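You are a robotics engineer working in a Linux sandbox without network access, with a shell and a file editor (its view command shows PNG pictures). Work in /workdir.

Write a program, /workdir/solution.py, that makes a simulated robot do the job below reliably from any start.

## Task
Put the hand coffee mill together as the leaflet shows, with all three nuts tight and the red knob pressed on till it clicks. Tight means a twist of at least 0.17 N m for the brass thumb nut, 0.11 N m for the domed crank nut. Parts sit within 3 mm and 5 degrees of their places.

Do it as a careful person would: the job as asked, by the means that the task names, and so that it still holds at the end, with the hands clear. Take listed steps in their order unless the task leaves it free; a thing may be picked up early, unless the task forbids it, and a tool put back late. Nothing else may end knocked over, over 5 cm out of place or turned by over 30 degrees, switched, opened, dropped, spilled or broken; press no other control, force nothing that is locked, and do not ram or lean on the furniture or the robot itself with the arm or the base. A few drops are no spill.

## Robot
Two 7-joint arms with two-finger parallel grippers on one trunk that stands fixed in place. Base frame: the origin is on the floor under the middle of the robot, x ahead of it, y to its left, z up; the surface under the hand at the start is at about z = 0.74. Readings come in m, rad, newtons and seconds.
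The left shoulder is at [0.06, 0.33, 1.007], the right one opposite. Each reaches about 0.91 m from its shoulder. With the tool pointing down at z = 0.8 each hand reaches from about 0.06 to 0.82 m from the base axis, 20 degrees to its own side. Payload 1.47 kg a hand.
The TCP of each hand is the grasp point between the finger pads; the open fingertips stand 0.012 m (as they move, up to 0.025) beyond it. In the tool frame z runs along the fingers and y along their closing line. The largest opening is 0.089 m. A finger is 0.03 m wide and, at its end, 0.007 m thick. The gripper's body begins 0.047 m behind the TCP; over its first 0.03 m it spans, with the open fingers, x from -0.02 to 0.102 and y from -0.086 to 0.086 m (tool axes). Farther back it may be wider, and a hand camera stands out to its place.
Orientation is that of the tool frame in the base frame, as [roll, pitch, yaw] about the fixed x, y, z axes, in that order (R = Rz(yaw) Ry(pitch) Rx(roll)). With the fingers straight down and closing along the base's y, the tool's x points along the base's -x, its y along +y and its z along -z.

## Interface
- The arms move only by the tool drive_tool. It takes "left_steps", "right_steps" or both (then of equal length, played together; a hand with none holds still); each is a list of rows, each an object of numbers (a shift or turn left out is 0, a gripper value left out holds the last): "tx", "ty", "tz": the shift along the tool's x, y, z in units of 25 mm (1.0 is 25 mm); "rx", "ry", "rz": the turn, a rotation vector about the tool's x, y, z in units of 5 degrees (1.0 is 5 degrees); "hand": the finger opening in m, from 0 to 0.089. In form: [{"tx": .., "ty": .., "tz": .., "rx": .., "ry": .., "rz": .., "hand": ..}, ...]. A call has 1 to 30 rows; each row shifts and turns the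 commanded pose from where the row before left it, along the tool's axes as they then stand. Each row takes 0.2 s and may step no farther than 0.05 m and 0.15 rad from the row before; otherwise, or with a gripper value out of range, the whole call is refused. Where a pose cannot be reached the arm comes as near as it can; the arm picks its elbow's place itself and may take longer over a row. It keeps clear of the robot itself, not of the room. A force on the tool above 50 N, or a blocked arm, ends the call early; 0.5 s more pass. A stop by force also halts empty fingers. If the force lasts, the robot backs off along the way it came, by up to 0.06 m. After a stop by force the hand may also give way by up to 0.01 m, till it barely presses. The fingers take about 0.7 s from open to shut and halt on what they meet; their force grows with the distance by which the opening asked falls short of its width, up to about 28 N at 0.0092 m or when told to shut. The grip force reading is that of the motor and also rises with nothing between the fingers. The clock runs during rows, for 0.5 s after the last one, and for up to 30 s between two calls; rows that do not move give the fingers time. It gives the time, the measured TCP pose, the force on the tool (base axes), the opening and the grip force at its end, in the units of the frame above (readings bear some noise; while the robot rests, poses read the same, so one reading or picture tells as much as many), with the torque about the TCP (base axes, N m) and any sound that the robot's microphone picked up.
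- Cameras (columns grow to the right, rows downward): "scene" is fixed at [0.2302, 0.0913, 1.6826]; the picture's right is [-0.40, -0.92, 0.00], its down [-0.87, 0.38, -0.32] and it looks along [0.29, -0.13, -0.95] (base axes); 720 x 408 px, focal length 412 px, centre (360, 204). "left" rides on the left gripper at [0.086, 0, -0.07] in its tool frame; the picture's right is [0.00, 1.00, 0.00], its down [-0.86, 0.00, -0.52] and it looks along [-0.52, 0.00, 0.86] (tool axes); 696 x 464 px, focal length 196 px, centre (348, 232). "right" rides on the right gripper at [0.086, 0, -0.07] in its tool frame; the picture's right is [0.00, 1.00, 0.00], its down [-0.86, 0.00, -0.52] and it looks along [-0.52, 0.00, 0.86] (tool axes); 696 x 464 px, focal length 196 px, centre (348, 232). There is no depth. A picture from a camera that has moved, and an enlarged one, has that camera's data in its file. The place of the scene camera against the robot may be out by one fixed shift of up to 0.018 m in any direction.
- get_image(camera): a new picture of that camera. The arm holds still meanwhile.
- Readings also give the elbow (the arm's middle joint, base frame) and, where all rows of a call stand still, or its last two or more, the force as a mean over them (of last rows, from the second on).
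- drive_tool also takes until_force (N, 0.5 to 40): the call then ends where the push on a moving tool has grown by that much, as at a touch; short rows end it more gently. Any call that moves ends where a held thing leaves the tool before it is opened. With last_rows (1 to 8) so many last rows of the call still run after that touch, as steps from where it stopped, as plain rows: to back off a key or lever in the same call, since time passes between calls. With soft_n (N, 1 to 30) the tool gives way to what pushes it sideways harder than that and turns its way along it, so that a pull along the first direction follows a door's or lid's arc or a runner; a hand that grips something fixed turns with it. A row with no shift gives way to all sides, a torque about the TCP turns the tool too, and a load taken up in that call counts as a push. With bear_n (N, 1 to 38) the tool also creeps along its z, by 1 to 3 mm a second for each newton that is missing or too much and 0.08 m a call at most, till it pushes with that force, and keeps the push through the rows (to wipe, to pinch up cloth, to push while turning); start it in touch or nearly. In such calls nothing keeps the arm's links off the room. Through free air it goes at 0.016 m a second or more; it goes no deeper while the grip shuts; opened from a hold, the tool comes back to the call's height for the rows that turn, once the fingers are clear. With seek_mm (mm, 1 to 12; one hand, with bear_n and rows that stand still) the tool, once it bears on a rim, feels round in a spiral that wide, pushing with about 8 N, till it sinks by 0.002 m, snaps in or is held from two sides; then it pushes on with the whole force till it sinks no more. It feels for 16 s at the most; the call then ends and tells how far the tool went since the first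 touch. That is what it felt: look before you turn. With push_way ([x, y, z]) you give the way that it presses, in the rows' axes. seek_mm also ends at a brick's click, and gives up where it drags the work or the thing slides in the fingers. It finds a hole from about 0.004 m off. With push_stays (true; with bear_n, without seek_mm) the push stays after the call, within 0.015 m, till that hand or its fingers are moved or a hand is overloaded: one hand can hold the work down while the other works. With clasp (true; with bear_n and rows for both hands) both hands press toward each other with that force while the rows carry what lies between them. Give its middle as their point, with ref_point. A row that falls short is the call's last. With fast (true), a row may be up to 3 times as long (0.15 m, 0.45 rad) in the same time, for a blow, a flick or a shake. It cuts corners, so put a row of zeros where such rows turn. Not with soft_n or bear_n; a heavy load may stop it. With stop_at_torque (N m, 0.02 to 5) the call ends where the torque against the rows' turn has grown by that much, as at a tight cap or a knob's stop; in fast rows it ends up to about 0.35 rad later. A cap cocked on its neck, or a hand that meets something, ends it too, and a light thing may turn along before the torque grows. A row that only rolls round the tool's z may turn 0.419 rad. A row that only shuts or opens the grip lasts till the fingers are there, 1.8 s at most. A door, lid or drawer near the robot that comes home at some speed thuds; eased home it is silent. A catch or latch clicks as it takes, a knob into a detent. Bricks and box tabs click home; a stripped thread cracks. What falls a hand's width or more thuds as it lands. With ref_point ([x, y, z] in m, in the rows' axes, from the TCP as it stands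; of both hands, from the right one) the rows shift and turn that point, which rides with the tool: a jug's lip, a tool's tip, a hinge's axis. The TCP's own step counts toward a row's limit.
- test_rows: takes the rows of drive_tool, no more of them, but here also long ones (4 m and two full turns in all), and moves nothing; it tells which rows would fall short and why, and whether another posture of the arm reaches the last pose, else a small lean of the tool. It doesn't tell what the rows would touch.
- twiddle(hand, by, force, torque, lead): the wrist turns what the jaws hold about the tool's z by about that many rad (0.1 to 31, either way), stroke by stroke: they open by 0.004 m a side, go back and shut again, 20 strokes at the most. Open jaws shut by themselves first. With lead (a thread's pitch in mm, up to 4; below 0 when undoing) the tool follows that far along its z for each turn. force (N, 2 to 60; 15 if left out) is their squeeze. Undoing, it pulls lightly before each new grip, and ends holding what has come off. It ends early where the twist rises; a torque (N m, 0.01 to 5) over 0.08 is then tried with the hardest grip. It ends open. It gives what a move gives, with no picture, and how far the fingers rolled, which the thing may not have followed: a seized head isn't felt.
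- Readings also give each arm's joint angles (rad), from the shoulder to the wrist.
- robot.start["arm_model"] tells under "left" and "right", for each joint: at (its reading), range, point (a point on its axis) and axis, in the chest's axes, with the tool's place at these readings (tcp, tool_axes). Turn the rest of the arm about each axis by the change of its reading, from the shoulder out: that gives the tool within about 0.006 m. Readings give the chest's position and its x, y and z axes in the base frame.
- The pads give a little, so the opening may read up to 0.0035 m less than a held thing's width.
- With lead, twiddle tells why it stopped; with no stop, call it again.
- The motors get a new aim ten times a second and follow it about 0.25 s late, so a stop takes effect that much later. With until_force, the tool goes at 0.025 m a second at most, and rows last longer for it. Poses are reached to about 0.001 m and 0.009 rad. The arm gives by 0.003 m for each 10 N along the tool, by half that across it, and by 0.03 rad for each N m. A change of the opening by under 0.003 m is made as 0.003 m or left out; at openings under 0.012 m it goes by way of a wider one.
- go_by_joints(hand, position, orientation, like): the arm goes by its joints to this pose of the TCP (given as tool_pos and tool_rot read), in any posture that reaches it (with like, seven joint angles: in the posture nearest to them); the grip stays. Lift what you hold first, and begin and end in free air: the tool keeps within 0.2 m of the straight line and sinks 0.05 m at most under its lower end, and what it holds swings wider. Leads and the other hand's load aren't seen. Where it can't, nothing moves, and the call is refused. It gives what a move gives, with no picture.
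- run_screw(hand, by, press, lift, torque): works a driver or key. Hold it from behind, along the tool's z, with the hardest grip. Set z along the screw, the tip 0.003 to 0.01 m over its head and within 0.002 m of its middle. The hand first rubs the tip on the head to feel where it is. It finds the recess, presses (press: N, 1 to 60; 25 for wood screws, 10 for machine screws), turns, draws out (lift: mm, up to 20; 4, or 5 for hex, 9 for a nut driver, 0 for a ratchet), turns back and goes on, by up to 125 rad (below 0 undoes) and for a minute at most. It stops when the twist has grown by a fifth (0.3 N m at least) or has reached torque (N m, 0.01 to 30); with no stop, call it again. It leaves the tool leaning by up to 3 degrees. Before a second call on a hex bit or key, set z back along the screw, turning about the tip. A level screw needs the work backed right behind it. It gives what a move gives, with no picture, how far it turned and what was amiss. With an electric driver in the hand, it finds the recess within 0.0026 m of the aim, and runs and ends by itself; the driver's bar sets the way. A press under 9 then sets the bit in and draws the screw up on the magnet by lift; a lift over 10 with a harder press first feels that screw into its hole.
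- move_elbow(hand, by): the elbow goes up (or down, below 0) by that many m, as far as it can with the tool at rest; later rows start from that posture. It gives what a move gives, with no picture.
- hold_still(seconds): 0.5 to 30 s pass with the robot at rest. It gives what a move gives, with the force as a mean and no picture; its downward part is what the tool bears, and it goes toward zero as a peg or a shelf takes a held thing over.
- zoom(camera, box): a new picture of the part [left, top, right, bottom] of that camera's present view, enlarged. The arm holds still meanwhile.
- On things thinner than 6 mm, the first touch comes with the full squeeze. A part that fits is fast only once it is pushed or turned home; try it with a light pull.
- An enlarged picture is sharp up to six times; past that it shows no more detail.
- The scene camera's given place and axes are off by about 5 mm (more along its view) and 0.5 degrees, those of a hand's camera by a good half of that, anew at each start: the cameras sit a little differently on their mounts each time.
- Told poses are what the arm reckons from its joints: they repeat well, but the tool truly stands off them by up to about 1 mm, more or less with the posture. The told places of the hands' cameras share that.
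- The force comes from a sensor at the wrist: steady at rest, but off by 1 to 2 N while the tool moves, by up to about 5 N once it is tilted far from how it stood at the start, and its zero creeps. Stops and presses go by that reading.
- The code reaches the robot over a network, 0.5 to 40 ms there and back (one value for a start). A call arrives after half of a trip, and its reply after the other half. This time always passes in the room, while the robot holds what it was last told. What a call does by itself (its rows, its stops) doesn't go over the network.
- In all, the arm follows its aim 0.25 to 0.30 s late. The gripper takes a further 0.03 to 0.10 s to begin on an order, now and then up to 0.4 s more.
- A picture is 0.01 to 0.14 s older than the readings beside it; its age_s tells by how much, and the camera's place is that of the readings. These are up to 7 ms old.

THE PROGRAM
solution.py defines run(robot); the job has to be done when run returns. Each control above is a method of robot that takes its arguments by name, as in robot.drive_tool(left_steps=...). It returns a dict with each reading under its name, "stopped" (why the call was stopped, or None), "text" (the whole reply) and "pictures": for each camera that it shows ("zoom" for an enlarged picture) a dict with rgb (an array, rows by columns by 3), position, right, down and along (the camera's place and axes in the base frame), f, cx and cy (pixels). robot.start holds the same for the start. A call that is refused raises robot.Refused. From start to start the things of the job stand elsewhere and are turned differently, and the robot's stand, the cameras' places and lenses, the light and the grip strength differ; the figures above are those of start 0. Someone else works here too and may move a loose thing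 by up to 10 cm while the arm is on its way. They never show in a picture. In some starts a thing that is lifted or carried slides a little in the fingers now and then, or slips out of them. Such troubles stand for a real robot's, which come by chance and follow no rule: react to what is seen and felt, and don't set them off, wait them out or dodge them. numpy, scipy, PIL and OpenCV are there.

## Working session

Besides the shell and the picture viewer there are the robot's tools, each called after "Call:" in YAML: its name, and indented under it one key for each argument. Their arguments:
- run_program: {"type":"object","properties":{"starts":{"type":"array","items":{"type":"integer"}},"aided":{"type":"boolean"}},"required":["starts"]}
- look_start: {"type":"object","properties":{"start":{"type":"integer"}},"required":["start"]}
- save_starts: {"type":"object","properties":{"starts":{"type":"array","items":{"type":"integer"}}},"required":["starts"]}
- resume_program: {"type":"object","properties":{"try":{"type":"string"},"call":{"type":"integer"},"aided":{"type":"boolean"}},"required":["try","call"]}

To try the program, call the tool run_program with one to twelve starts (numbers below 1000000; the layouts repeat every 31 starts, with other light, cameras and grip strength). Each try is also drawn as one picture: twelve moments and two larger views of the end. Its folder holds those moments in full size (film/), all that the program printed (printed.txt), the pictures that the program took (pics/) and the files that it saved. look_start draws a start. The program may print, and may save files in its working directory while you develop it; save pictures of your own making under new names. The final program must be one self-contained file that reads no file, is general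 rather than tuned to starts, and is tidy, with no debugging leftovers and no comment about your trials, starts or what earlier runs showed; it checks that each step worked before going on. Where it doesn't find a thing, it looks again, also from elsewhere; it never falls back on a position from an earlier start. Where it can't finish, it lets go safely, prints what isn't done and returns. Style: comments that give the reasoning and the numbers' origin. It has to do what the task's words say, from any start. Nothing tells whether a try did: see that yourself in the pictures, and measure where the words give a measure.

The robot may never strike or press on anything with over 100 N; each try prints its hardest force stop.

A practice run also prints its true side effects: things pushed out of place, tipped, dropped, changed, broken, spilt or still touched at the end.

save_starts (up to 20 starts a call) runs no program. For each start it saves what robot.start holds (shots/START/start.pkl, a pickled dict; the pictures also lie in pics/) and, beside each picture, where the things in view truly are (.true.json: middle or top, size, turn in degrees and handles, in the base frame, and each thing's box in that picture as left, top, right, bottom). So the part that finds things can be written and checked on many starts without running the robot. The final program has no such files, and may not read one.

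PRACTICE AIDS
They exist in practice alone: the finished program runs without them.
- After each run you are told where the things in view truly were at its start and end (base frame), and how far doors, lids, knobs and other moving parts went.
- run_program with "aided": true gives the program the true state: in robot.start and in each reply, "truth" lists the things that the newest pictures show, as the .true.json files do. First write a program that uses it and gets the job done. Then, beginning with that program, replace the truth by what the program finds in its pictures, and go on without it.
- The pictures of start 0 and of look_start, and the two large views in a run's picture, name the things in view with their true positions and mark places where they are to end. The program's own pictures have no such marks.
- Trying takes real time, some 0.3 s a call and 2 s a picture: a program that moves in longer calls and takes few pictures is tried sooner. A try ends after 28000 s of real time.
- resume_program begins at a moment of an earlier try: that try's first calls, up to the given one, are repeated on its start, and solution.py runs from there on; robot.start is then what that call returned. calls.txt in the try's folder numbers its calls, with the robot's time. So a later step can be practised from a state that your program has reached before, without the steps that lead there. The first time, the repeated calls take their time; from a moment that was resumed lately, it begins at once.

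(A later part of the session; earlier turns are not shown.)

Call:
resume_program:
  try: "053_start22"
  call: 64

```text
start 22: the program ran to its end; ended at 375 s after 121 calls; force stops 0; side effects: none; picture: runs/060_start22/film.png
truly, at the start (base frame, m): grounds drawer middle [0.629, 0.243, 0.759], turned 152.0 degrees; ring burr middle [0.585, -0.174, 0.752], turned 167.0 degrees; burr spindle middle [0.72, -0.121, 0.816], turned -75.0 degrees; bean hopper middle [0.461, -0.074, 0.765], turned 119.0 degrees; white bearing bush middle [0.647, -0.089, 0.751], turned -24.0 degrees; wooden hopper cover middle [0.742, 0.207, 0.745], turned -95.0 degrees; brass spacer collar middle [0.676, -0.201, 0.745], turned 34.0 degrees; crank arm middle [0.513, 0.175, 0.753], turned 50.0 degrees; brass thumb nut middle [0.593, -0.08, 0.749], turned 98.0 degrees; brass thumb nut middle [0.436, 0.162, 0.749], turned -25.0 degrees; domed crank nut middle [0.426, 0.044, 0.751], turned 18.0 degrees; red crank knob middle [0.817, -0.201, 0.754], turned -134.0 degrees; black handwheel middle [0.498, 0.348, 0.746], turned -90.0 degrees; black handwheel middle [0.574, 0.348, 0.746], turned -90.0 degrees; coffee mill box middle [0.66, 0.065, 0.791], turned -90.0 degrees; black handwheel middle [0.65, 0.348, 0.746], turned -90.0 degrees
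truly, at the end (base frame, m): grounds drawer middle [0.618, 0.066, 0.771], turned -90.0 degrees; ring burr middle [0.585, -0.174, 0.752], turned 167.0 degrees; burr spindle middle [0.72, -0.121, 0.816], turned -75.0 degrees; bean hopper middle [0.461, -0.074, 0.765], turned 119.0 degrees; white bearing bush middle [0.647, -0.089, 0.751], turned -24.0 degrees; wooden hopper cover middle [0.742, 0.207, 0.745], turned -95.0 degrees; brass spacer collar middle [0.676, -0.201, 0.745], turned 34.0 degrees; crank arm middle [0.513, 0.175, 0.753], turned 50.0 degrees; brass thumb nut middle [0.593, -0.08, 0.749], turned 98.0 degrees; brass thumb nut middle [0.436, 0.162, 0.749], turned -25.0 degrees; domed crank nut middle [0.426, 0.044, 0.751], turned 18.0 degrees; red crank knob middle [0.817, -0.201, 0.754], turned -134.0 degrees; coffee mill box middle [0.66, 0.065, 0.791], turned -90.0 degrees; spindle rest middle [0.72, -0.121, 0.753], turned -75.0 degrees; black handwheel middle [0.498, 0.348, 0.746], turned -90.0 degrees; blue index cap middle [0.462, 0.528, 0.747], turned -90.0 degrees
long 2.9 2.7 2.7 2.7 2.8 2.6 2.7 2.6 2.7 2.7 2.6 2.7 2.6 2.9 2.8 2.7 2.8 2.7 2.8 2.6 3.5 2.8 2.8 2.8 2.7 3.5 3.4 3.5 3.0 2.7 2.8 2.6 2.8 2.8 3.6 3.5 3.4 3.6 2.8 2.6 2.8 2.7 2.6 2.7 2.9 2.6 2.8 2.6 3.5 3.5 2.7 2.9 2.8 2.6 2.7 2.6 2.8 2.7 3.4 3.5
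short 1.2 1.8 1.1 1.1 1.2 1.1 1.0 1.1 OFF[-0.06  0.    0.06 -0.   -0.02  0.    0.02] 1.1 1.0 OFF[-0.07  0.    0.08 -0.   -0.02  0.01  0.02] 1.9 1.9 1.0 1.2 1.1 1.1 1.2 1.1 1.0 1.3 OFF[-0.06 -0.    0.07  0.   -0.02  0.    0.02] 1.0 1.1 OFF[-0.07 -0.    0.08  0.   -0.03  0.    0.02] 1.1 1.0 1.1 1.1 OFF[-0.06  0.    0.07 -0.   -0.02  0.    0.02] 1.0 1.1 OFF[-0.07 -0.    0.08  0.   -0.03  0.    0.02] 1.9 1.8 1.1 1.1 1.2 1.1 1.8 1.9 1.1 1.2 OFF[-0.06 -0.    0.07 -0.   -0.02  0.01  0.02] 1.9 1.8 OFF[-0.07  0.    0.08  0.   -0.03  0.01  0.02] 1.1 1.1 1.0 1.1 1.1 1.0 OFF[-0.06 -0.    0.06  0.   -0.02  0.    0.02] 1.1 1.1 OFF[-0.07 -0.    0.08  0.   -0.03  0.    0.02] 1.9 1.8 1.9 1.9 1.8 1.9 1.9 1.8 OFF[-0.06 -0.    0.06  0.   -0.02  0.01  0.02] 1.1 1.1 OFF[-0.07 -0.    0.07  0.   -0.02  0.    0.02] 1.2 1.0 OFF[-0.08 -0.    0.09  0.   -0.03  0.    0.02]
```

```bash
cd /workdir; ls; ls dev; wc -l dev/p*.py; cat dev/final.sh; cat dev/build.sh
```

```text
__pycache__
dev
pics
runs
shots
solution.py
start0
a1.py
a2.py
base.py
build.sh
cal.py
cal2.py
cal3.py
cams37.pkl
camtruth.pkl
d1.py
d2.py
d3.py
dbg.py
e1.py
e2.py
e3.py
e4.py
e5.py
ed.py
final.sh
fing.pkl
fing.py
fing2.py
g1.py
g2.py
g3.py
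ident.py
lay.py
lg.sh
m1.py
m2.py
m3.py
meas.py
mont.py
off.py
old
p1_arm.py
p2_vision.py
p3_parts.py
p4_room.py
p5_find.py
p6_hands.py
p7_bench.py
p8_job.py
t1.py
t10.py
t11.py
t12.py
t13.py
t14.py
t15.py
t16.py
t17.py
t18.py
t19.py
t2.py
t20.py
t21.py
t3.py
t4.py
t5.py
t6.py
t7.py
t8.py
t9.py
truth.py
x0.py
x1.py
x2.py
x3.py
x4.py
x5.py
x6.py
x7.py
x8.py
x9.py
   292 dev/p1_arm.py
   343 dev/p2_vision.py
    58 dev/p3_parts.py
   232 dev/p4_room.py
   140 dev/p5_find.py
   308 dev/p6_hands.py
   372 dev/p7_bench.py
   379 dev/p8_job.py
  2124 total
#!/bin/bash
# final.sh : the self-contained program, without the development lines
cd /workdir/dev
cat p[1-9]_*.py | grep -v '# DEV$' | sed 's/except self.robot.Refused as e:/except self.robot.Refused:/' > ../solution.py && python3 -m py_compile ../solution.py && wc -l ../solution.py
grep -nE '\blog\(|show\(|DEV|pickle|open\(' ../solution.py | grep -v 'np.log('
#!/bin/bash
# build.sh ['RESUME="..."; LAST=3'] : development build
cd /workdir/dev
(cat p[1-9]_*.py dbg.py truth.py; echo "$1") > ../solution.py && python3 -m py_compile ../solution.py && wc -l ../solution.py
```

```bash
cd /workdir; cat dev/p1_arm.py dev/p6_hands.py | head -420
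```

```text
"""Puts the hand coffee mill together in the order of its leaflet.

Lengths are in mm and angles in rad, in the base frame, unless a comment says otherwise.
The sizes of parts and hand were measured on enlarged, rectified camera pictures.
"""
from itertools import product

import cv2
import numpy as np
from scipy.optimize import least_squares, linear_sum_assignment
from scipy.spatial.transform import Rotation

deg = np.radians
BENCH = 740.0                      # height of the bench top
UP = np.array([0.0, 0.0, 1.0])


class Trouble(Exception):
    """A step did not go as planned; the text says how."""


# ---------------------------------------------------------------- geometry

def spin(vector):
    """The rotation matrix of a rotation vector."""
    return Rotation.from_rotvec(vector).as_matrix()


def spin_of(matrix):
    """The rotation vector of a rotation matrix."""
    return Rotation.from_matrix(matrix).as_rotvec()


def yawed(angle):
    return spin(UP * angle)


def heading(angle):
    return np.array([np.cos(angle), np.sin(angle), 0.0])


def wrap(angle, period=2 * np.pi):
    return (angle + period / 2) % period - period / 2


def unit(v):
    return v / np.maximum(np.linalg.norm(v, axis=-1, keepdims=True), 1e-9)


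class Pose:
    """A place and an orientation; a @ b is b carried along with a."""

    def __init__(self, p, R=None):
        self.p = np.array(p, float)
        self.R = np.eye(3) if R is None else np.array(R, float)

    def __matmul__(self, other):
        return Pose(self.p + self.R @ other.p, self.R @ other.R)

    def __add__(self, shift):
        return Pose(self.p + shift, self.R)

    def __sub__(self, shift):
        return Pose(self.p - shift, self.R)

    def inverse(self):
        return Pose(-self.R.T @ self.p, self.R.T)

    def outward(self, points):
        return np.asarray(points) @ self.R.T + self.p

    def inward(self, points):
        return (points - self.p) @ self.R

    def turned(self, vector, about):
        R = spin(vector)
        return Pose(about + R @ (self.p - about), R @ self.R)

    @property
    def yaw(self):
        return np.arctan2(self.R[1, 0], self.R[0, 0])

    @property
    def tilt(self):
        return np.arccos(np.clip(self.R[2, 2], -1, 1))


def between(a, b, share):
    return Pose(a.p + share * (b.p - a.p), spin(share * spin_of(b.R @ a.R.T)) @ a.R)


def attitude(azimuth, lean):
    """Tool axes with the fingers leaning from straight down toward `azimuth`.

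    The camera is on the upper side, so a lean lifts it clear of the work, and the
    closing line stays level, so upright parts are gripped squarely at any lean.
    """
    return yawed(azimuth) @ spin([0, -lean, 0]) @ np.diag([1.0, -1.0, -1.0])


# ---------------------------------------------------------------- the arms

CAMERA_PITCH = deg(31.13)          # the hand camera looks this far back toward the fingers
CAMERA = Pose([86, 0, -70], np.array([[0, 1, 0],
                                      [-np.cos(CAMERA_PITCH), 0, -np.sin(CAMERA_PITCH)],
                                      [-np.sin(CAMERA_PITCH), 0, np.cos(CAMERA_PITCH)]]).T)
WIDE_OPEN = 88.7
ROW_TURN = 0.13                    # a little under the most that a row may turn


def tip_reach(width):
    """How far the fingertips stand beyond the TCP: they swing on links 54.7 mm long."""
    return 25 - 54.7 + np.sqrt(54.7 ** 2 - (width / 2 - 9.1) ** 2)


def fingertip(point, bearing, lean):
    """The pose of the leaning tool that has the lower edge of its shut fingertips at the point."""
    R = attitude(bearing, lean)
    return Pose(point - R @ [-14.5, 0, tip_reach(0) + 1], R)


class Arm:
    """One arm: its latest readings, its kinematics and its plain moves."""

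    def __init__(self, robot, side, start):
        self.robot, self.side = robot, side
        self.sign = 1 if side == "left" else -1
        self.camera = CAMERA       # in the tool frame, until it is calibrated
        self.wood = None           # the tint that the mill's lid has in this camera
        self.load = self.grasp = self.held = None      # the part in the fingers, their grasp, its pose in the tool frame
        self.first_width = None    # the opening when they took it
        self.read(start)
        self.aim, self.idle_force = self.tool, self.force
        model, chest = start["arm_model"][side], np.array(start["chest position"])
        self.q0 = np.array(model["at"])
        self.limits = np.array(model["range"])
        self.points = (np.array(model["point"]) + chest) * 1000
        self.axes = unit(np.array(model["axis"]))
        self.tool0 = Pose((np.array(model["tcp"]) + chest) * 1000, self.tool.R)

    def read(self, reply):
        get = lambda name: np.array(reply[f"{self.side}_{name}"], float)
        self.tool = Pose(get("tool_pos") * 1000, Rotation.from_euler("xyz", get("tool_rot")).as_matrix())
        self.force, self.moment = get("contact_force"), get("moment")
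        self.width, self.q = float(get("width")) * 1000, get("joint angles")
        self.stopped, self.text = reply.get("stopped"), reply.get("text", "")

    def forward(self, q):
        """Tool places, tool axes, joint points and joint axes for rows of joint angles."""
        R, t = np.tile(np.eye(3), (len(q), 1, 1)), np.zeros((len(q), 3))
        points, axes = [], []
        for point, axis, angle in zip(self.points, self.axes, (q - self.q0).T):
            points.append(R @ point + t)
            axes.append(R @ axis)
            R = R @ spin(axis * angle[:, None])
            t = points[-1] - R @ point
        return R @ self.tool0.p + t, R @ self.tool0.R, np.stack(points, 1), np.stack(axes, 1)

    def solve(self, poses, q, rounds=40):
        """Joint angles for the poses, by damped least squares from the rows of q.

        The spare freedom keeps the elbow upright (third joint near zero). Also gives how
        well each posture serves: 0 if it misses its pose or is close to a joint's end, to full
        stretch or to the trunk, else the Jacobian's smallest singular value.
        """
        p, R = np.array([a.p for a in poses]), np.array([a.R for a in poses])
        q = np.array(q, float)
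        for i in range(rounds + 1):
            p1, R1, points, axes = self.forward(q)
            error = np.c_[(p - p1) / 1000, 0.3 * spin_of(R @ R1.transpose(0, 2, 1))]
            J = np.concatenate([np.cross(axes, p1[:, None] - points) / 1000, 0.3 * axes], 2)
            JJ = J.transpose(0, 2, 1) @ J
            if i == rounds:
                break
            late = i >= rounds - 6
            inverse = J @ np.linalg.inv(JJ + (1e-5 if late else 3e-4) * np.eye(6))
            bias = np.zeros_like(q)
            bias[:, 2] = 0 if late else -0.3 * q[:, 2]
            step = bias + np.einsum("nij,nj->ni", inverse, error - np.einsum("nij,ni->nj", J, bias))
            step *= np.minimum(1, 0.5 / np.maximum(np.abs(step).max(1, keepdims=True), 1e-9))
            q = np.clip(q + step, self.limits[:, 0], self.limits[:, 1])
        room = np.minimum(q - self.limits[:, 0], self.limits[:, 1] - q).min(1)
        good = (np.linalg.norm(error, axis=1) < 5e-4) & (room > 0.12) & (q[:, 3] > 0.6) & (np.abs(q[:, 2]) < 1)
        return q, good * (p[:, 0] > 200) * np.sqrt(np.linalg.eigvalsh(JJ)[:, 0].clip(0))

    def postures(self, poses):
        """The best joint angles for each pose, tried from several postures of the wrist."""
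        wrists = [(0, 0.8, 0), (0, 0.8, 2.3), (0, 0.8, -2.3), (1.2, 0.8, -1.2), (-1.2, 0.8, 1.2), (0, -0.7, 0)]
        seeds = []
        for pose in poses:
            x, y, _ = pose.p - 200 * pose.R[:, 2] - self.points[0]
            seeds += [(-self.sign * np.arctan2(y, x), 0.3, 0, 1.8, *wrist) for wrist in wrists]
        q, merit = self.solve([pose for pose in poses for _ in wrists], seeds)
        rank = np.where(merit > 0, merit - 0.012 * np.abs(q[:, 4]) - 0.003 * np.abs(q[:, 6]), -1)
        best = rank.reshape(len(poses), -1).argmax(1) + len(wrists) * np.arange(len(poses))
        return q[best], merit[best]

    def drive(self, poses, hand=None, **options):
        """Leads the tool through the poses, one row each (units: 25 mm and 5 degrees)."""
        rows = []
        for last, pose in zip([self.aim] + poses, poses):
            step = last.inverse() @ pose
            values = np.r_[step.p / 25, spin_of(step.R) / deg(5)].round(6)
            rows.append(dict(zip(("tx", "ty", "tz", "rx", "ry", "rz"), map(float, values))))
        if hand is not None:
            rows[0]["hand"] = min(hand, WIDE_OPEN) / 1000
        self.read(self.robot.drive_tool(**{self.side + "_steps": rows}, **options))
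        # Rows count from the commanded pose. A stop leaves that on the rows' way, as far as the tool got.
        if {"bear_n", "soft_n"} & set(options) or "is now the measured one" in self.text:
            self.aim = self.tool
        elif self.stopped:
            way = [between(a, b, k) for a, b in zip([self.aim] + poses, poses) for k in np.linspace(0, 1, 21)]
            self.aim = min(way, key=lambda pose: np.linalg.norm(np.r_[pose.p - self.tool.p, 60 * (pose.R - self.tool.R).ravel()]))
        else:
            self.aim = poses[-1]
        # Some calls shift it unseen. The joints follow to 0.5 mm and 6 mrad, and give under a
        # push; any larger gap is taken to be such a shift.
        give = max(np.linalg.norm(self.force - self.idle_force) - 1.2, 0)
        shift, turn = self.tool.p - self.aim.p, spin_of(self.tool.R @ self.aim.R.T)
        shift -= shift.clip(-0.5 - give, 0.5 + give)
        turn -= turn.clip(-0.006 - 0.003 * give, 0.006 + 0.003 * give)
        self.aim = self.aim.turned(turn, self.aim.p) + shift
        self.check_load()

    def check_load(self):
        if self.load and (self.width < 4 or "left the tool" in (self.stopped or "")):
            part, self.load = self.load, None
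            part.pose, part.lost = self.tool @ self.held, True
            raise Trouble(f"the {part.kind.name} slipped out of the fingers")

    def follow(self, poses, **options):
        """Drives any number of rows; a stop ends them, and so does a row that falls short."""
        for i in range(0, len(poses), 30):
            self.drive(poses[i:i + 30], **options)
            if self.stopped or np.linalg.norm(self.aim.p - poses[i:i + 30][-1].p) > 9:
                break

    def move(self, goal, step=35.0, **options):
        """Goes straight to the goal in rows of at most `step`."""
        gap = self.aim.inverse() @ goal
        n = int(max(np.linalg.norm(gap.p) / step - 1e-6, np.linalg.norm(spin_of(gap.R)) / ROW_TURN)) + 1
        self.follow([between(self.aim, goal, k / n) for k in range(1, n + 1)], **options)

    def swing(self, goal, q):
        """Goes to the goal by turning all joints evenly to `q`, which keeps them off their ends.

        go_by_joints does just that, unless the curve is wide or sinks (then it is taken in halves) or
        the hand ends level. That last stretch is driven as rows; the elbow sags in them and is raised again.
        """
        angles = np.linspace(self.q, q, 41)
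        p, R, _, _ = self.forward(angles)
        steep = R[:, 2, 2] < -0.25
        wide = np.linalg.norm(p - np.linspace(p[0], p[-1], 41), axis=1).max() > 180 or p[:, 2].min() < p[[0, -1], 2].min() - 40
        k = 20 * wide if steep[-1] else max(np.flatnonzero(steep), default=0) - 1
        if k > 4:
            self.swing(Pose(p[k], R[k]), angles[k])
            return self.swing(goal, q)
        by_rows = not steep[-1]
        if steep[-1]:
            try:
                self.read(self.robot.go_by_joints(hand=self.side, position=(goal.p / 1000).tolist(), like=q.tolist(),
                                                  orientation=Rotation.from_matrix(goal.R).as_euler("xyz").tolist()))
                self.aim = self.tool if self.stopped else goal
                log("BAD POSTURE", q, self.q) if np.abs(q - self.q)[[1, 3, 5]].max() > 0.2 and not self.stopped else 0  # DEV
                self.check_load()
            except self.robot.Refused as e:
                log("REFUSED", e)  # DEV
                by_rows = True
        if by_rows:
            shifts = np.linalg.norm(np.diff(p, axis=0), axis=1) / 24
            turns = np.linalg.norm(spin_of(R[1:] @ R[:-1].transpose(0, 2, 1)), axis=1) / ROW_TURN
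            p, R, _, _ = self.forward(np.linspace(self.q, q, int(40 * max(*shifts, *turns)) + 2))
            self.follow([*map(Pose, p[1:-1], R[1:-1]), goal])
            if not self.stopped and abs(self.q[2] - q[2]) > 0.15:
                self.read(self.robot.move_elbow(hand=self.side, by=0.2))
        self.idle_force = self.force
        if self.stopped or np.linalg.norm(self.tool.p - goal.p) > 5:
            raise Trouble(f"the {self.side} arm did not get to {goal.p.round()}")

    def grip(self, width):
        self.drive([self.aim], hand=width)

    def picture(self, box):
        return View(self.robot.zoom(camera=self.side, box=box)["pictures"]["zoom"], self)

    def look(self, centre, radius):
        """An enlarged picture that holds a ball of this radius round `centre`."""
        x, y, z = (self.tool @ self.camera).inward(np.asarray(centre, float))
        half = int(np.clip(196 * radius * (x * x + y * y + z * z) / max(z, 20) ** 3, 39, 232))
        u = int(np.clip(348 + 196 * x / z, 1.5 * half, 696 - 1.5 * half))
        v = int(np.clip(232 + 196 * y / z, half, 464 - half))
        return self.picture([max(0, u - 3 * half // 2), v - half, min(696, u + 3 * half // 2), v + half])


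# ---------------------------------------------------------------- moving about and handling parts

HOVER = 60.0                       # the hand looks at a part from this far above its grip
LEANS = deg([30, 42, 18, 52, 6, 60, 36, 47])       # at 30 degrees the camera looks straight down
# Against a lying part's own axis. With the first ones the hand is about level once the part stands.
LEANS_LYING = deg([80, 90, 70, 100, 110, -60, 130, -90, 60, 45, -45, -30, 150, 165, 180, -150, -135, -120])


def grip_frame(tool, pose):
    """Axes of a held part: square to the closing line, along that, and along the part's own upright."""
    ahead = unit(np.cross(tool.R[:, 1], pose.R[:, 2]))
    return np.array([ahead, tool.R[:, 1], np.cross(ahead, tool.R[:, 1])]).T


class Hands:
    """Both arms and what is known of the bench. One arm works while the other is parked or helps."""

    def __init__(self, robot):
        self.robot = robot
        self.arms = [Arm(robot, side, robot.start) for side in ("left", "right")]
        self.mill = self.room = None       # the mill's frame now, and as it was first seen
        self.parts, self.busy, self.helper = [], None, None

    def other(self, arm):
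        return self.arms[arm is self.arms[0]]

    def solids(self, arm, *but):
        """All that is in this arm's way, the other arm included."""
        other = self.other(arm)
        if other is self.helper:
            solids = [solid.at(other.tool) for solid in hand_solids(other.width)]
            solids += [Solid(p - LINK, p + LINK, rounded=True) for p in link_points(other, other.q[None])[0, 10::2]]
        else:
            solids = [Solid((-100, -150, 980), (440, 150, 1680), frame=Pose([0, 410 * other.sign, 0]))]
        return solids + self.things(*but)

    def things(self, *but):
        """All that stands on the bench."""
        if self.mill is None:
            return []
        solids = [solid.at(self.room) for solid in FITTINGS] + [solid.at(self.mill) for solid in MILL_HULL]
        return solids + [solid for part in self.parts if part not in but for solid in part.solids()]

    def park(self, arm):
        self.busy = arm
        self.travel(arm, Pose([310, 400 * arm.sign, 1070], attitude(0, deg(15))))
        self.busy = None

    def travel(self, arm, goal, near=None):
        """Swings the arm to the goal, by way of higher poses where the direct way is not free."""
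        if self.busy not in (None, arm):
            self.park(self.busy)
        self.busy = arm
        q, merit = arm.solve([goal], [near]) if near is not None else (None, [0])
        if merit[0] == 0:
            q, merit = arm.postures([goal])
        if merit[0] == 0:
            raise Trouble(f"the {arm.side} arm cannot reach {goal.p.round()}")
        solids = self.solids(arm, arm.load) + [Solid((0, -900, 0), (1200, 900, BENCH))]
        load = arm.held.outward(arm.load.kind.skin) if arm.load else None

        def retreats(pose, q):
            back = UP + 0.3 * unit((arm.points[0] - pose.p) * [1, 1, 0])
            poses = [pose + rise * back for rise in (50, 110, 180, 260)]
            angles, merits = arm.solve(poses, [q] * len(poses))
            return [(pose, q)] + [(a, b) for a, b, merit in zip(poses, angles, merits) if merit > 0]

        def free(a, b, margin):
            room = clearance(arm, np.linspace(a, b, int(np.abs(a - b).max() / 0.04) + 2), arm.width, solids, load)
            return room.min() > min(margin, room[0] - 1, room[-1] - 1)

        out, home = retreats(arm.tool, arm.q), retreats(goal, q[0])
        middle = Pose([450, 150 * arm.sign, 1060], attitude(0, deg(30)))
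        pairs = sorted(np.ndindex(len(out), len(home)), key=sum)
        for margin, detour in product((15, 3), ([], [(middle, arm.postures([middle])[0][0])])):
            for i, j in pairs:
                way = [out[i]] * (i > 0) + detour + [home[j]] * (j > 0) + [home[0]]
                postures = [arm.q] + [angles for _, angles in way]
                if all(free(a, b, margin) for a, b in zip(postures, postures[1:])):
                    for pose, angles in way:
                        arm.swing(pose, angles)
                    return
        raise Trouble(f"the {arm.side} arm has no free way to {goal.p.round()}")

    def best(self, poses, width, way, *but, arms=None, extra=0, least=1.0):
        """The arm, pose and joint angles that suit best among the poses; the arm at work is preferred."""
        options = []
        for arm in arms or self.arms:
            cost, q = rate(arm, poses, width, self.solids(arm, *but), way, least)
            k = (cost + extra).argmin()
            options.append((cost[k] + 3 * (arm is not self.busy), arm, poses[k], q[k]))
        cost, *choice = min(options, key=lambda option: option[0])
        if np.isinf(cost):
            raise Trouble(f"no hand has room at {poses[0].p.round()}")
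        return choice

    def plan(self, part, goals, way, grasps, *but):
        """The best way to take the part to one of the goals: arm, grasp, hold, the part's pose, joint angles.

        None if no hold serves both for picking it up and for putting it there.
        """
        starts, best, least = part.kind.alike(part.pose), None, np.inf
        for rank, lean in enumerate(LEANS_LYING if part.lying else LEANS):
            for grasp, arm in product(grasps, self.arms):
                holds = [hold for hold in part.holds(grasp, lean)          # the camera has to stay above the fingertips
                         if min(((pose @ hold).R @ CAMERA.p)[2] for pose in (part.pose, goals[0])) > 15]
                if not holds:
                    continue
                solids = self.solids(arm, part, *but)
                up, q = rate(arm, [pose @ hold for hold in holds for pose in starts], grasp.opening, solids, HOVER * UP)
                up, q = up.reshape(len(holds), -1), q.reshape(len(holds), -1, 7)
                for i in np.flatnonzero(np.isfinite(up).any(1)):
                    down = rate(arm, [goal @ holds[i] for goal in goals], grasp.opening, solids, way)[0]
                    cost = up[i].min() + down.min() + 0.7 * rank
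                    if cost < least:
                        best, least = (arm, grasp, holds[i], starts[up[i].argmin()], q[i, up[i].argmin()]), cost
            if least < 7 + 3 * rank:
                break
        log("plan", part.kind.name, round(least, 1), best and (best[0].side, best[1].width, round(np.degrees(np.arccos(np.clip(-best[2].R[2, 2], -1, 1)))), round(np.degrees((best[3] @ best[2]).yaw))))  # DEV
        return best

    def examine(self, arm, part, pose, reaches, swap):
        """A close look at where the part should be: the picture, the pose that fits best, and its support."""
        kind, middle = part.kind, pose.outward(part.kind.middle)
        view, long = arm.look(middle, kind.radius + 15), kind.folds == 1 or abs(pose.R[2, 2]) < 0.98
        widths = [9, 9, 0, 0, 0, 0.2 * (long or kind.folds == 2)]
```

```bash
cd /workdir; sed -n 128,310p dev/p6_hands.py
```

```text
        widths = [9, 9, 0, 0, 0, 0.2 * (long or kind.folds == 2)]
        fits = [fit([view], kind.shape, start, widths, search=reach, pivot=kind.middle)
                for start in [pose, pose.turned(np.pi * UP, middle)][:1 + (long and swap)] for reach in reaches]
        # A farther place, or swapped ends, are believed only if they explain the picture clearly better.
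        found, support = max(fits, key=lambda result: result[1] + 0.07 * (result is fits[0]))
        log("look", kind.name, found.p, found.p - pose.p, round(np.degrees(spin_of(found.R @ pose.R.T)[2]), 1), "sup %.2f colour %.2f" % (support, likeness(view, kind, found)), np.array([s for _, s in fits])); show("look", view, (kind.shape, found))  # DEV
        return view, found, support

    def pick(self, part, arm, grasp, hold, planned, q):
        """Looks at the part from close by, takes it and lifts it."""
        kind = part.kind
        self.travel(arm, planned @ hold + HOVER * UP, q)
        arm.grip(grasp.opening)
        # The drawer's ends are not judged from here, as the hand may hide one of them.
        view, pose, support = self.examine(arm, part, planned, (5, 11, 25), swap=kind is not drawer)
        part.lost = support < SURE + 0.05 or likeness(view, kind, pose) < 0.1
        if part.lost:
            raise Trouble(f"the {kind.name} is not where it was")
        if kind is thumb_nut and not part.lying and slide_search(view, BORE, [pose], np.eye(3)[:2], 1.5)[0][0] < 0.45:
            twin = next(other for other in self.parts if other.kind is domed_nut)
            part.pose, part.lost, twin.pose, twin.lost = twin.pose, twin.lost, pose, False      # from afar the two look alike
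            raise Trouble("this is the domed nut, not a thumb nut")
        part.pose, part.lost = pose, True          # until the fingers have it
        if np.abs(pose.outward(kind.skin) - planned.outward(kind.skin)).max() > 12:      # the picture may show only half of it
            raise Trouble(f"the {kind.name} has moved")
        arm.move(pose @ hold + (HOVER - 10) * UP)
        arm.move(pose @ hold, step=5, until_force=6)
        if arm.tool.p[2] > (pose @ hold).p[2] + 2:
            raise Trouble(f"the fingers met something above the {kind.name}")
        _, again, support = self.examine(arm, part, pose, (4, 10), swap=False)
        if support < 0.7 * SURE or np.linalg.norm(again.p - pose.p) > 5:      # the fingers hide some of it now
            raise Trouble(f"the {kind.name} is not between the fingers")
        self.close_on(part, arm, grasp)
        on_spindle = np.linalg.norm((pose.p - self.mill.p)[:2]) < 15
        arm.move(arm.aim + max(HOVER, on_spindle * (BENCH + SPINDLE_TIP + 10 - pose.p[2])) * UP, step=12)
        self.gauge(arm)
        return arm

    def close_on(self, part, arm, grasp):
        arm.grip(0)
        if not -4.5 < arm.width - grasp.width < 2.5:
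            arm.grip(grasp.opening)
            raise Trouble(f"the fingers did not close on the {part.kind.name}")
        part.lost, arm.load, arm.grasp, arm.first_width = False, part, grasp, arm.width
        arm.held = arm.tool.inverse() @ part.pose
        arm.held.p[1] -= arm.held.outward(grasp.pivot)[1]          # the fingers centre it

    def gauge(self, arm):
        """Measures how the load sits in the fingers; between the pads it may have slid, tipped or rolled."""
        kind, guess, pivot = arm.load.kind, arm.tool @ arm.held, arm.grasp.pivot
        view, frame = arm.look(guess.outward(kind.middle), kind.radius + 12), grip_frame(arm.tool, guess)
        rolls = (0, -0.04, 0.04, -0.08, 0.08)[:5 if kind.folds <= 2 else 1]
        tipped = [guess.turned(frame @ [0, tip, roll], guess.outward(pivot)) for tip in (0, -0.08, 0.08, -0.17, 0.17) for roll in rolls]
        slid = [pose for _, pose in slide_search(view, kind.shape, tipped, frame.T[[0, 2]], 8)[:3]]
        # Only a long part shows a slight tip; a short one that has not slid is taken to hang as it stood.
        tips = [0.035 if kind in (drawer, spindle) else 0] + [0.035] * len(slid)
        fits = [fit([view], kind.shape, pose, [2, 0.4, 1.2, 0, tip, 0.04 * (kind.folds <= 2)], frame=frame, pivot=pivot)
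                for pose, tip in zip([guess] + slid, tips)]
        # A slide is believed only if it explains the picture clearly better.
        pose, support = max(fits, key=lambda result: result[1] + 0.1 * (result is fits[0]))
        log("gauge", kind.name, (pose.p - guess.p) @ frame, spin_of(pose.R @ guess.R.T) @ frame * 1000, "sup", np.array([s for _, s in fits]), "SLID" * (pose is not fits[0][0])); show("held", view, (kind.shape, pose))  # DEV
        # How far the spindle's plain shaft has slid does not show. At worst it hangs by its tip, 45 mm lower.
        if arm.grasp is spindle.grasps[0] and (pose is not fits[0][0] or support < SURE or arm.width < arm.first_width - 0.6):
            arm.held = arm.held @ Pose(-45 * UP)
            raise Trouble("the spindle has slid in the fingers")
        if support < SURE:
            raise Trouble(f"the {kind.name} sits badly in the fingers")
        arm.held = arm.tool.inverse() @ pose

    def choose(self, arm, goals, way):
        """The goal that suits best for the load as it is held, and the joint angles before it.

        The hold was planned with room to spare; by now it may take up a little of the hand's margins.
        """
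        tools = [goal @ arm.held.inverse() for goal in goals]
        _, tool, q = self.best(tools, arm.grasp.opening, way, arm.load, arms=[arm], least=-2)
        return tool @ arm.held, q

    def insert(self, arm, goal, way, slack):
        """Feels the load along `way` backward into the goal, till it is within `slack` of it.

        Where it catches on a rim, it is lifted off and tried a little to each side; the hopper is also
        twisted, so that its ears find the studs. Pushes stay light, since the mill slides at about 5 N.
        """
        tool, out, across = goal @ arm.held.inverse(), unit(way), np.linalg.svd(way[None])[2][1:]
        tries = [(r * heading(a)[:2] @ across, 0) for r, n in ((0, 2), (0.9, 6), (1.9, 8)) for a in np.arange(n) * 2 * np.pi / n]
        tries[2:2] = [(0, twist) for twist in (0.02, -0.02, 0.04, -0.04) if arm.load.kind is hopper]
        least, k = np.inf, 0
        while k < len(tries):
            beside, height = tool.turned(tries[k][1] * out, goal.p) + tries[k][0], (arm.aim.p - tool.p) @ out
            if k:
                arm.drive([arm.aim + 5 * out, beside + (height + 5) * out, beside + (height + 2.5) * out])
                height += 2.5
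            # The joints stop up to 1 mm short of their aim, and keep that lag while they go on the same way.
            lag = ((arm.aim @ arm.held).p - (arm.tool @ arm.held).p) @ across.T @ across
            arm.follow([beside + lag + h * out for h in np.arange(height - 0.5, -6, -2)], until_force=5 if k else 3)
            short = (arm.tool.p - tool.p) @ out
            log("insert", arm.load.kind.name, k, *tries[k], "short %.1f" % short, arm.force - arm.idle_force, "lag", lag, "off", ((arm.tool @ arm.held).p - goal.p) @ across.T @ across)  # DEV
            if short < slack:
                return
            if short > np.linalg.norm(way):
                raise Trouble(f"the {arm.load.kind.name} meets something before its place")
            if short < least - 1.5:        # it has got further: feel on round this place
                tool, least, k = beside, short, 0
            k += 1
        arm.move(tool + way, step=4, until_force=8)
        raise Trouble(f"the {arm.load.kind.name} does not go in")

    def release(self, arm, away):
        part, arm.load = arm.load, None
        part.pose = arm.tool @ arm.held
        arm.grip(arm.grasp.opening)
        arm.move(arm.aim + away, step=15)

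    def counter_holds(self, kind, grasp, hold):
        """Holds from above, the roomiest first, by which a second hand can take a part that has this hold on it."""
        first, giver = kind.grasps[0], [solid.at(hold) for solid in hand_solids(grasp.opening)]
        bearings = first.bearings[:, None] + np.arange(0, 2 * np.pi, 2 * np.pi / min(kind.folds, 12))
        holds = [first.hold(bearing, lean) for lean in LEANS[:2] for bearing in bearings.ravel()]
        hand = hand_points(first.opening)[0]
        hand = np.vstack([hand, hand - 25 * UP])           # on its way in as well
        room = np.array([min(solid.distance(other.outward(hand)).min() for solid in giver) for other in holds])
        return [holds[k] for k in np.argsort(-room, kind="stable")[:8] if room[k] > 5]

    def hand_over(self, giver):
        """Passes the load to the other hand, which takes it from its upper side, and gives that arm."""
        part, taker, grasp = giver.load, self.other(giver), giver.load.kind.grasps[0]
        holds = self.counter_holds(part.kind, giver.grasp, giver.held.inverse())
        # They meet high above the bench, each coming from its own side.
        turns = [attitude(-giver.sign * bearing, lean) @ yawed(roll) for bearing, lean, roll in
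                 product(deg([45, 75, 105]), deg([40, 60, 80]), deg([0, -45, 45, -90, 90, -135, 135, 180]))]
        tools = [Pose([440, 0, 1000] - R @ giver.held.outward(part.kind.middle), R) for R in turns]
        cost, q = rate(giver, tools, giver.width, self.solids(giver, part), 0 * UP)
        for k in np.flatnonzero(np.isfinite(cost)):
            takes = [tools[k] @ giver.held @ hold for hold in holds]
            takes = [take for take in takes if take.R[1, 2] * giver.sign > 0.4 and take.R[2, 2] < 0.2]
            cost[k] += rate(taker, takes, grasp.opening, self.things(part), 0 * UP)[0].min() if takes else np.inf
        if np.isinf(cost.min()):
            raise Trouble(f"the hands cannot pass the {part.kind.name}")
        self.travel(giver, tools[cost.argmin()], q[cost.argmin()])
        self.gauge(giver)
        part.pose, self.helper, self.busy = giver.tool @ giver.held, giver, None
        takes = [part.pose @ hold for hold in self.counter_holds(part.kind, giver.grasp, giver.held.inverse()) or holds]
        _, start, q = self.best([take - HOVER * take.R[:, 2] for take in takes], grasp.opening, 0 * UP, part, arms=[taker])
        log("hand over", giver.side, cost.min(), giver.tool.R[:, 2], start.R[:, 2], giver.q, q)  # DEV
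        self.travel(taker, start, q)
        try:
            taker.grip(grasp.opening)
            taker.move(start + HOVER * start.R[:, 2], step=4, until_force=4)
            self.close_on(part, taker, grasp)
        finally:
            if not taker.load:
                taker.move(start, step=10)
        self.release(giver, -HOVER * giver.aim.R[:, 2])
        self.helper, self.busy = taker, None
        self.park(giver)
        self.helper, self.busy = None, taker
        self.gauge(taker)
        return taker

    def stroke(self, part, seat):
        """The arm, hold, tool bearings (in turning order) and first joint angles for turning a nut."""
        grasp, bearings, best, most = part.kind.grasps[0], deg(np.arange(160, -161, -8)), None, -np.inf
        for arm in [self.other(self.helper)] if self.helper else self.arms:
            for lean in deg([30, 20, 40, 50, 60]):
                hold = grasp.hold(0, lean)
                cost, q = rate(arm, [Pose(seat, yawed(b)) @ hold for b in bearings], grasp.opening,
                               self.solids(arm, part), 25 * UP)
                for first in range(len(bearings) - 3):
                    last = first
                    # A stroke ends where the posture would jump, and at 15 rows.
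                    while last + 1 < len(bearings) and last < first + 15 and np.abs(q[last + 1] - q[last]).max() < 0.4:
                        last += 1
                        worst = cost[first:last + 1].max()
                        worth = np.sqrt(last - first) * 3 - worst + (arm is self.busy) - abs(lean - deg(30)) * 3
                        if last - first >= 3 and worth > most:
                            best, most = (arm, hold, bearings[first:last + 1], q[first]), worth
        if best is None:
            raise Trouble(f"no arm has room to turn the {part.kind.name}")
        log("stroke", best[0].side, np.degrees(np.arccos(-best[1].R[2, 2])).round(), np.degrees(best[2][[0, -1]]), round(most, 1))  # DEV
        return best
```

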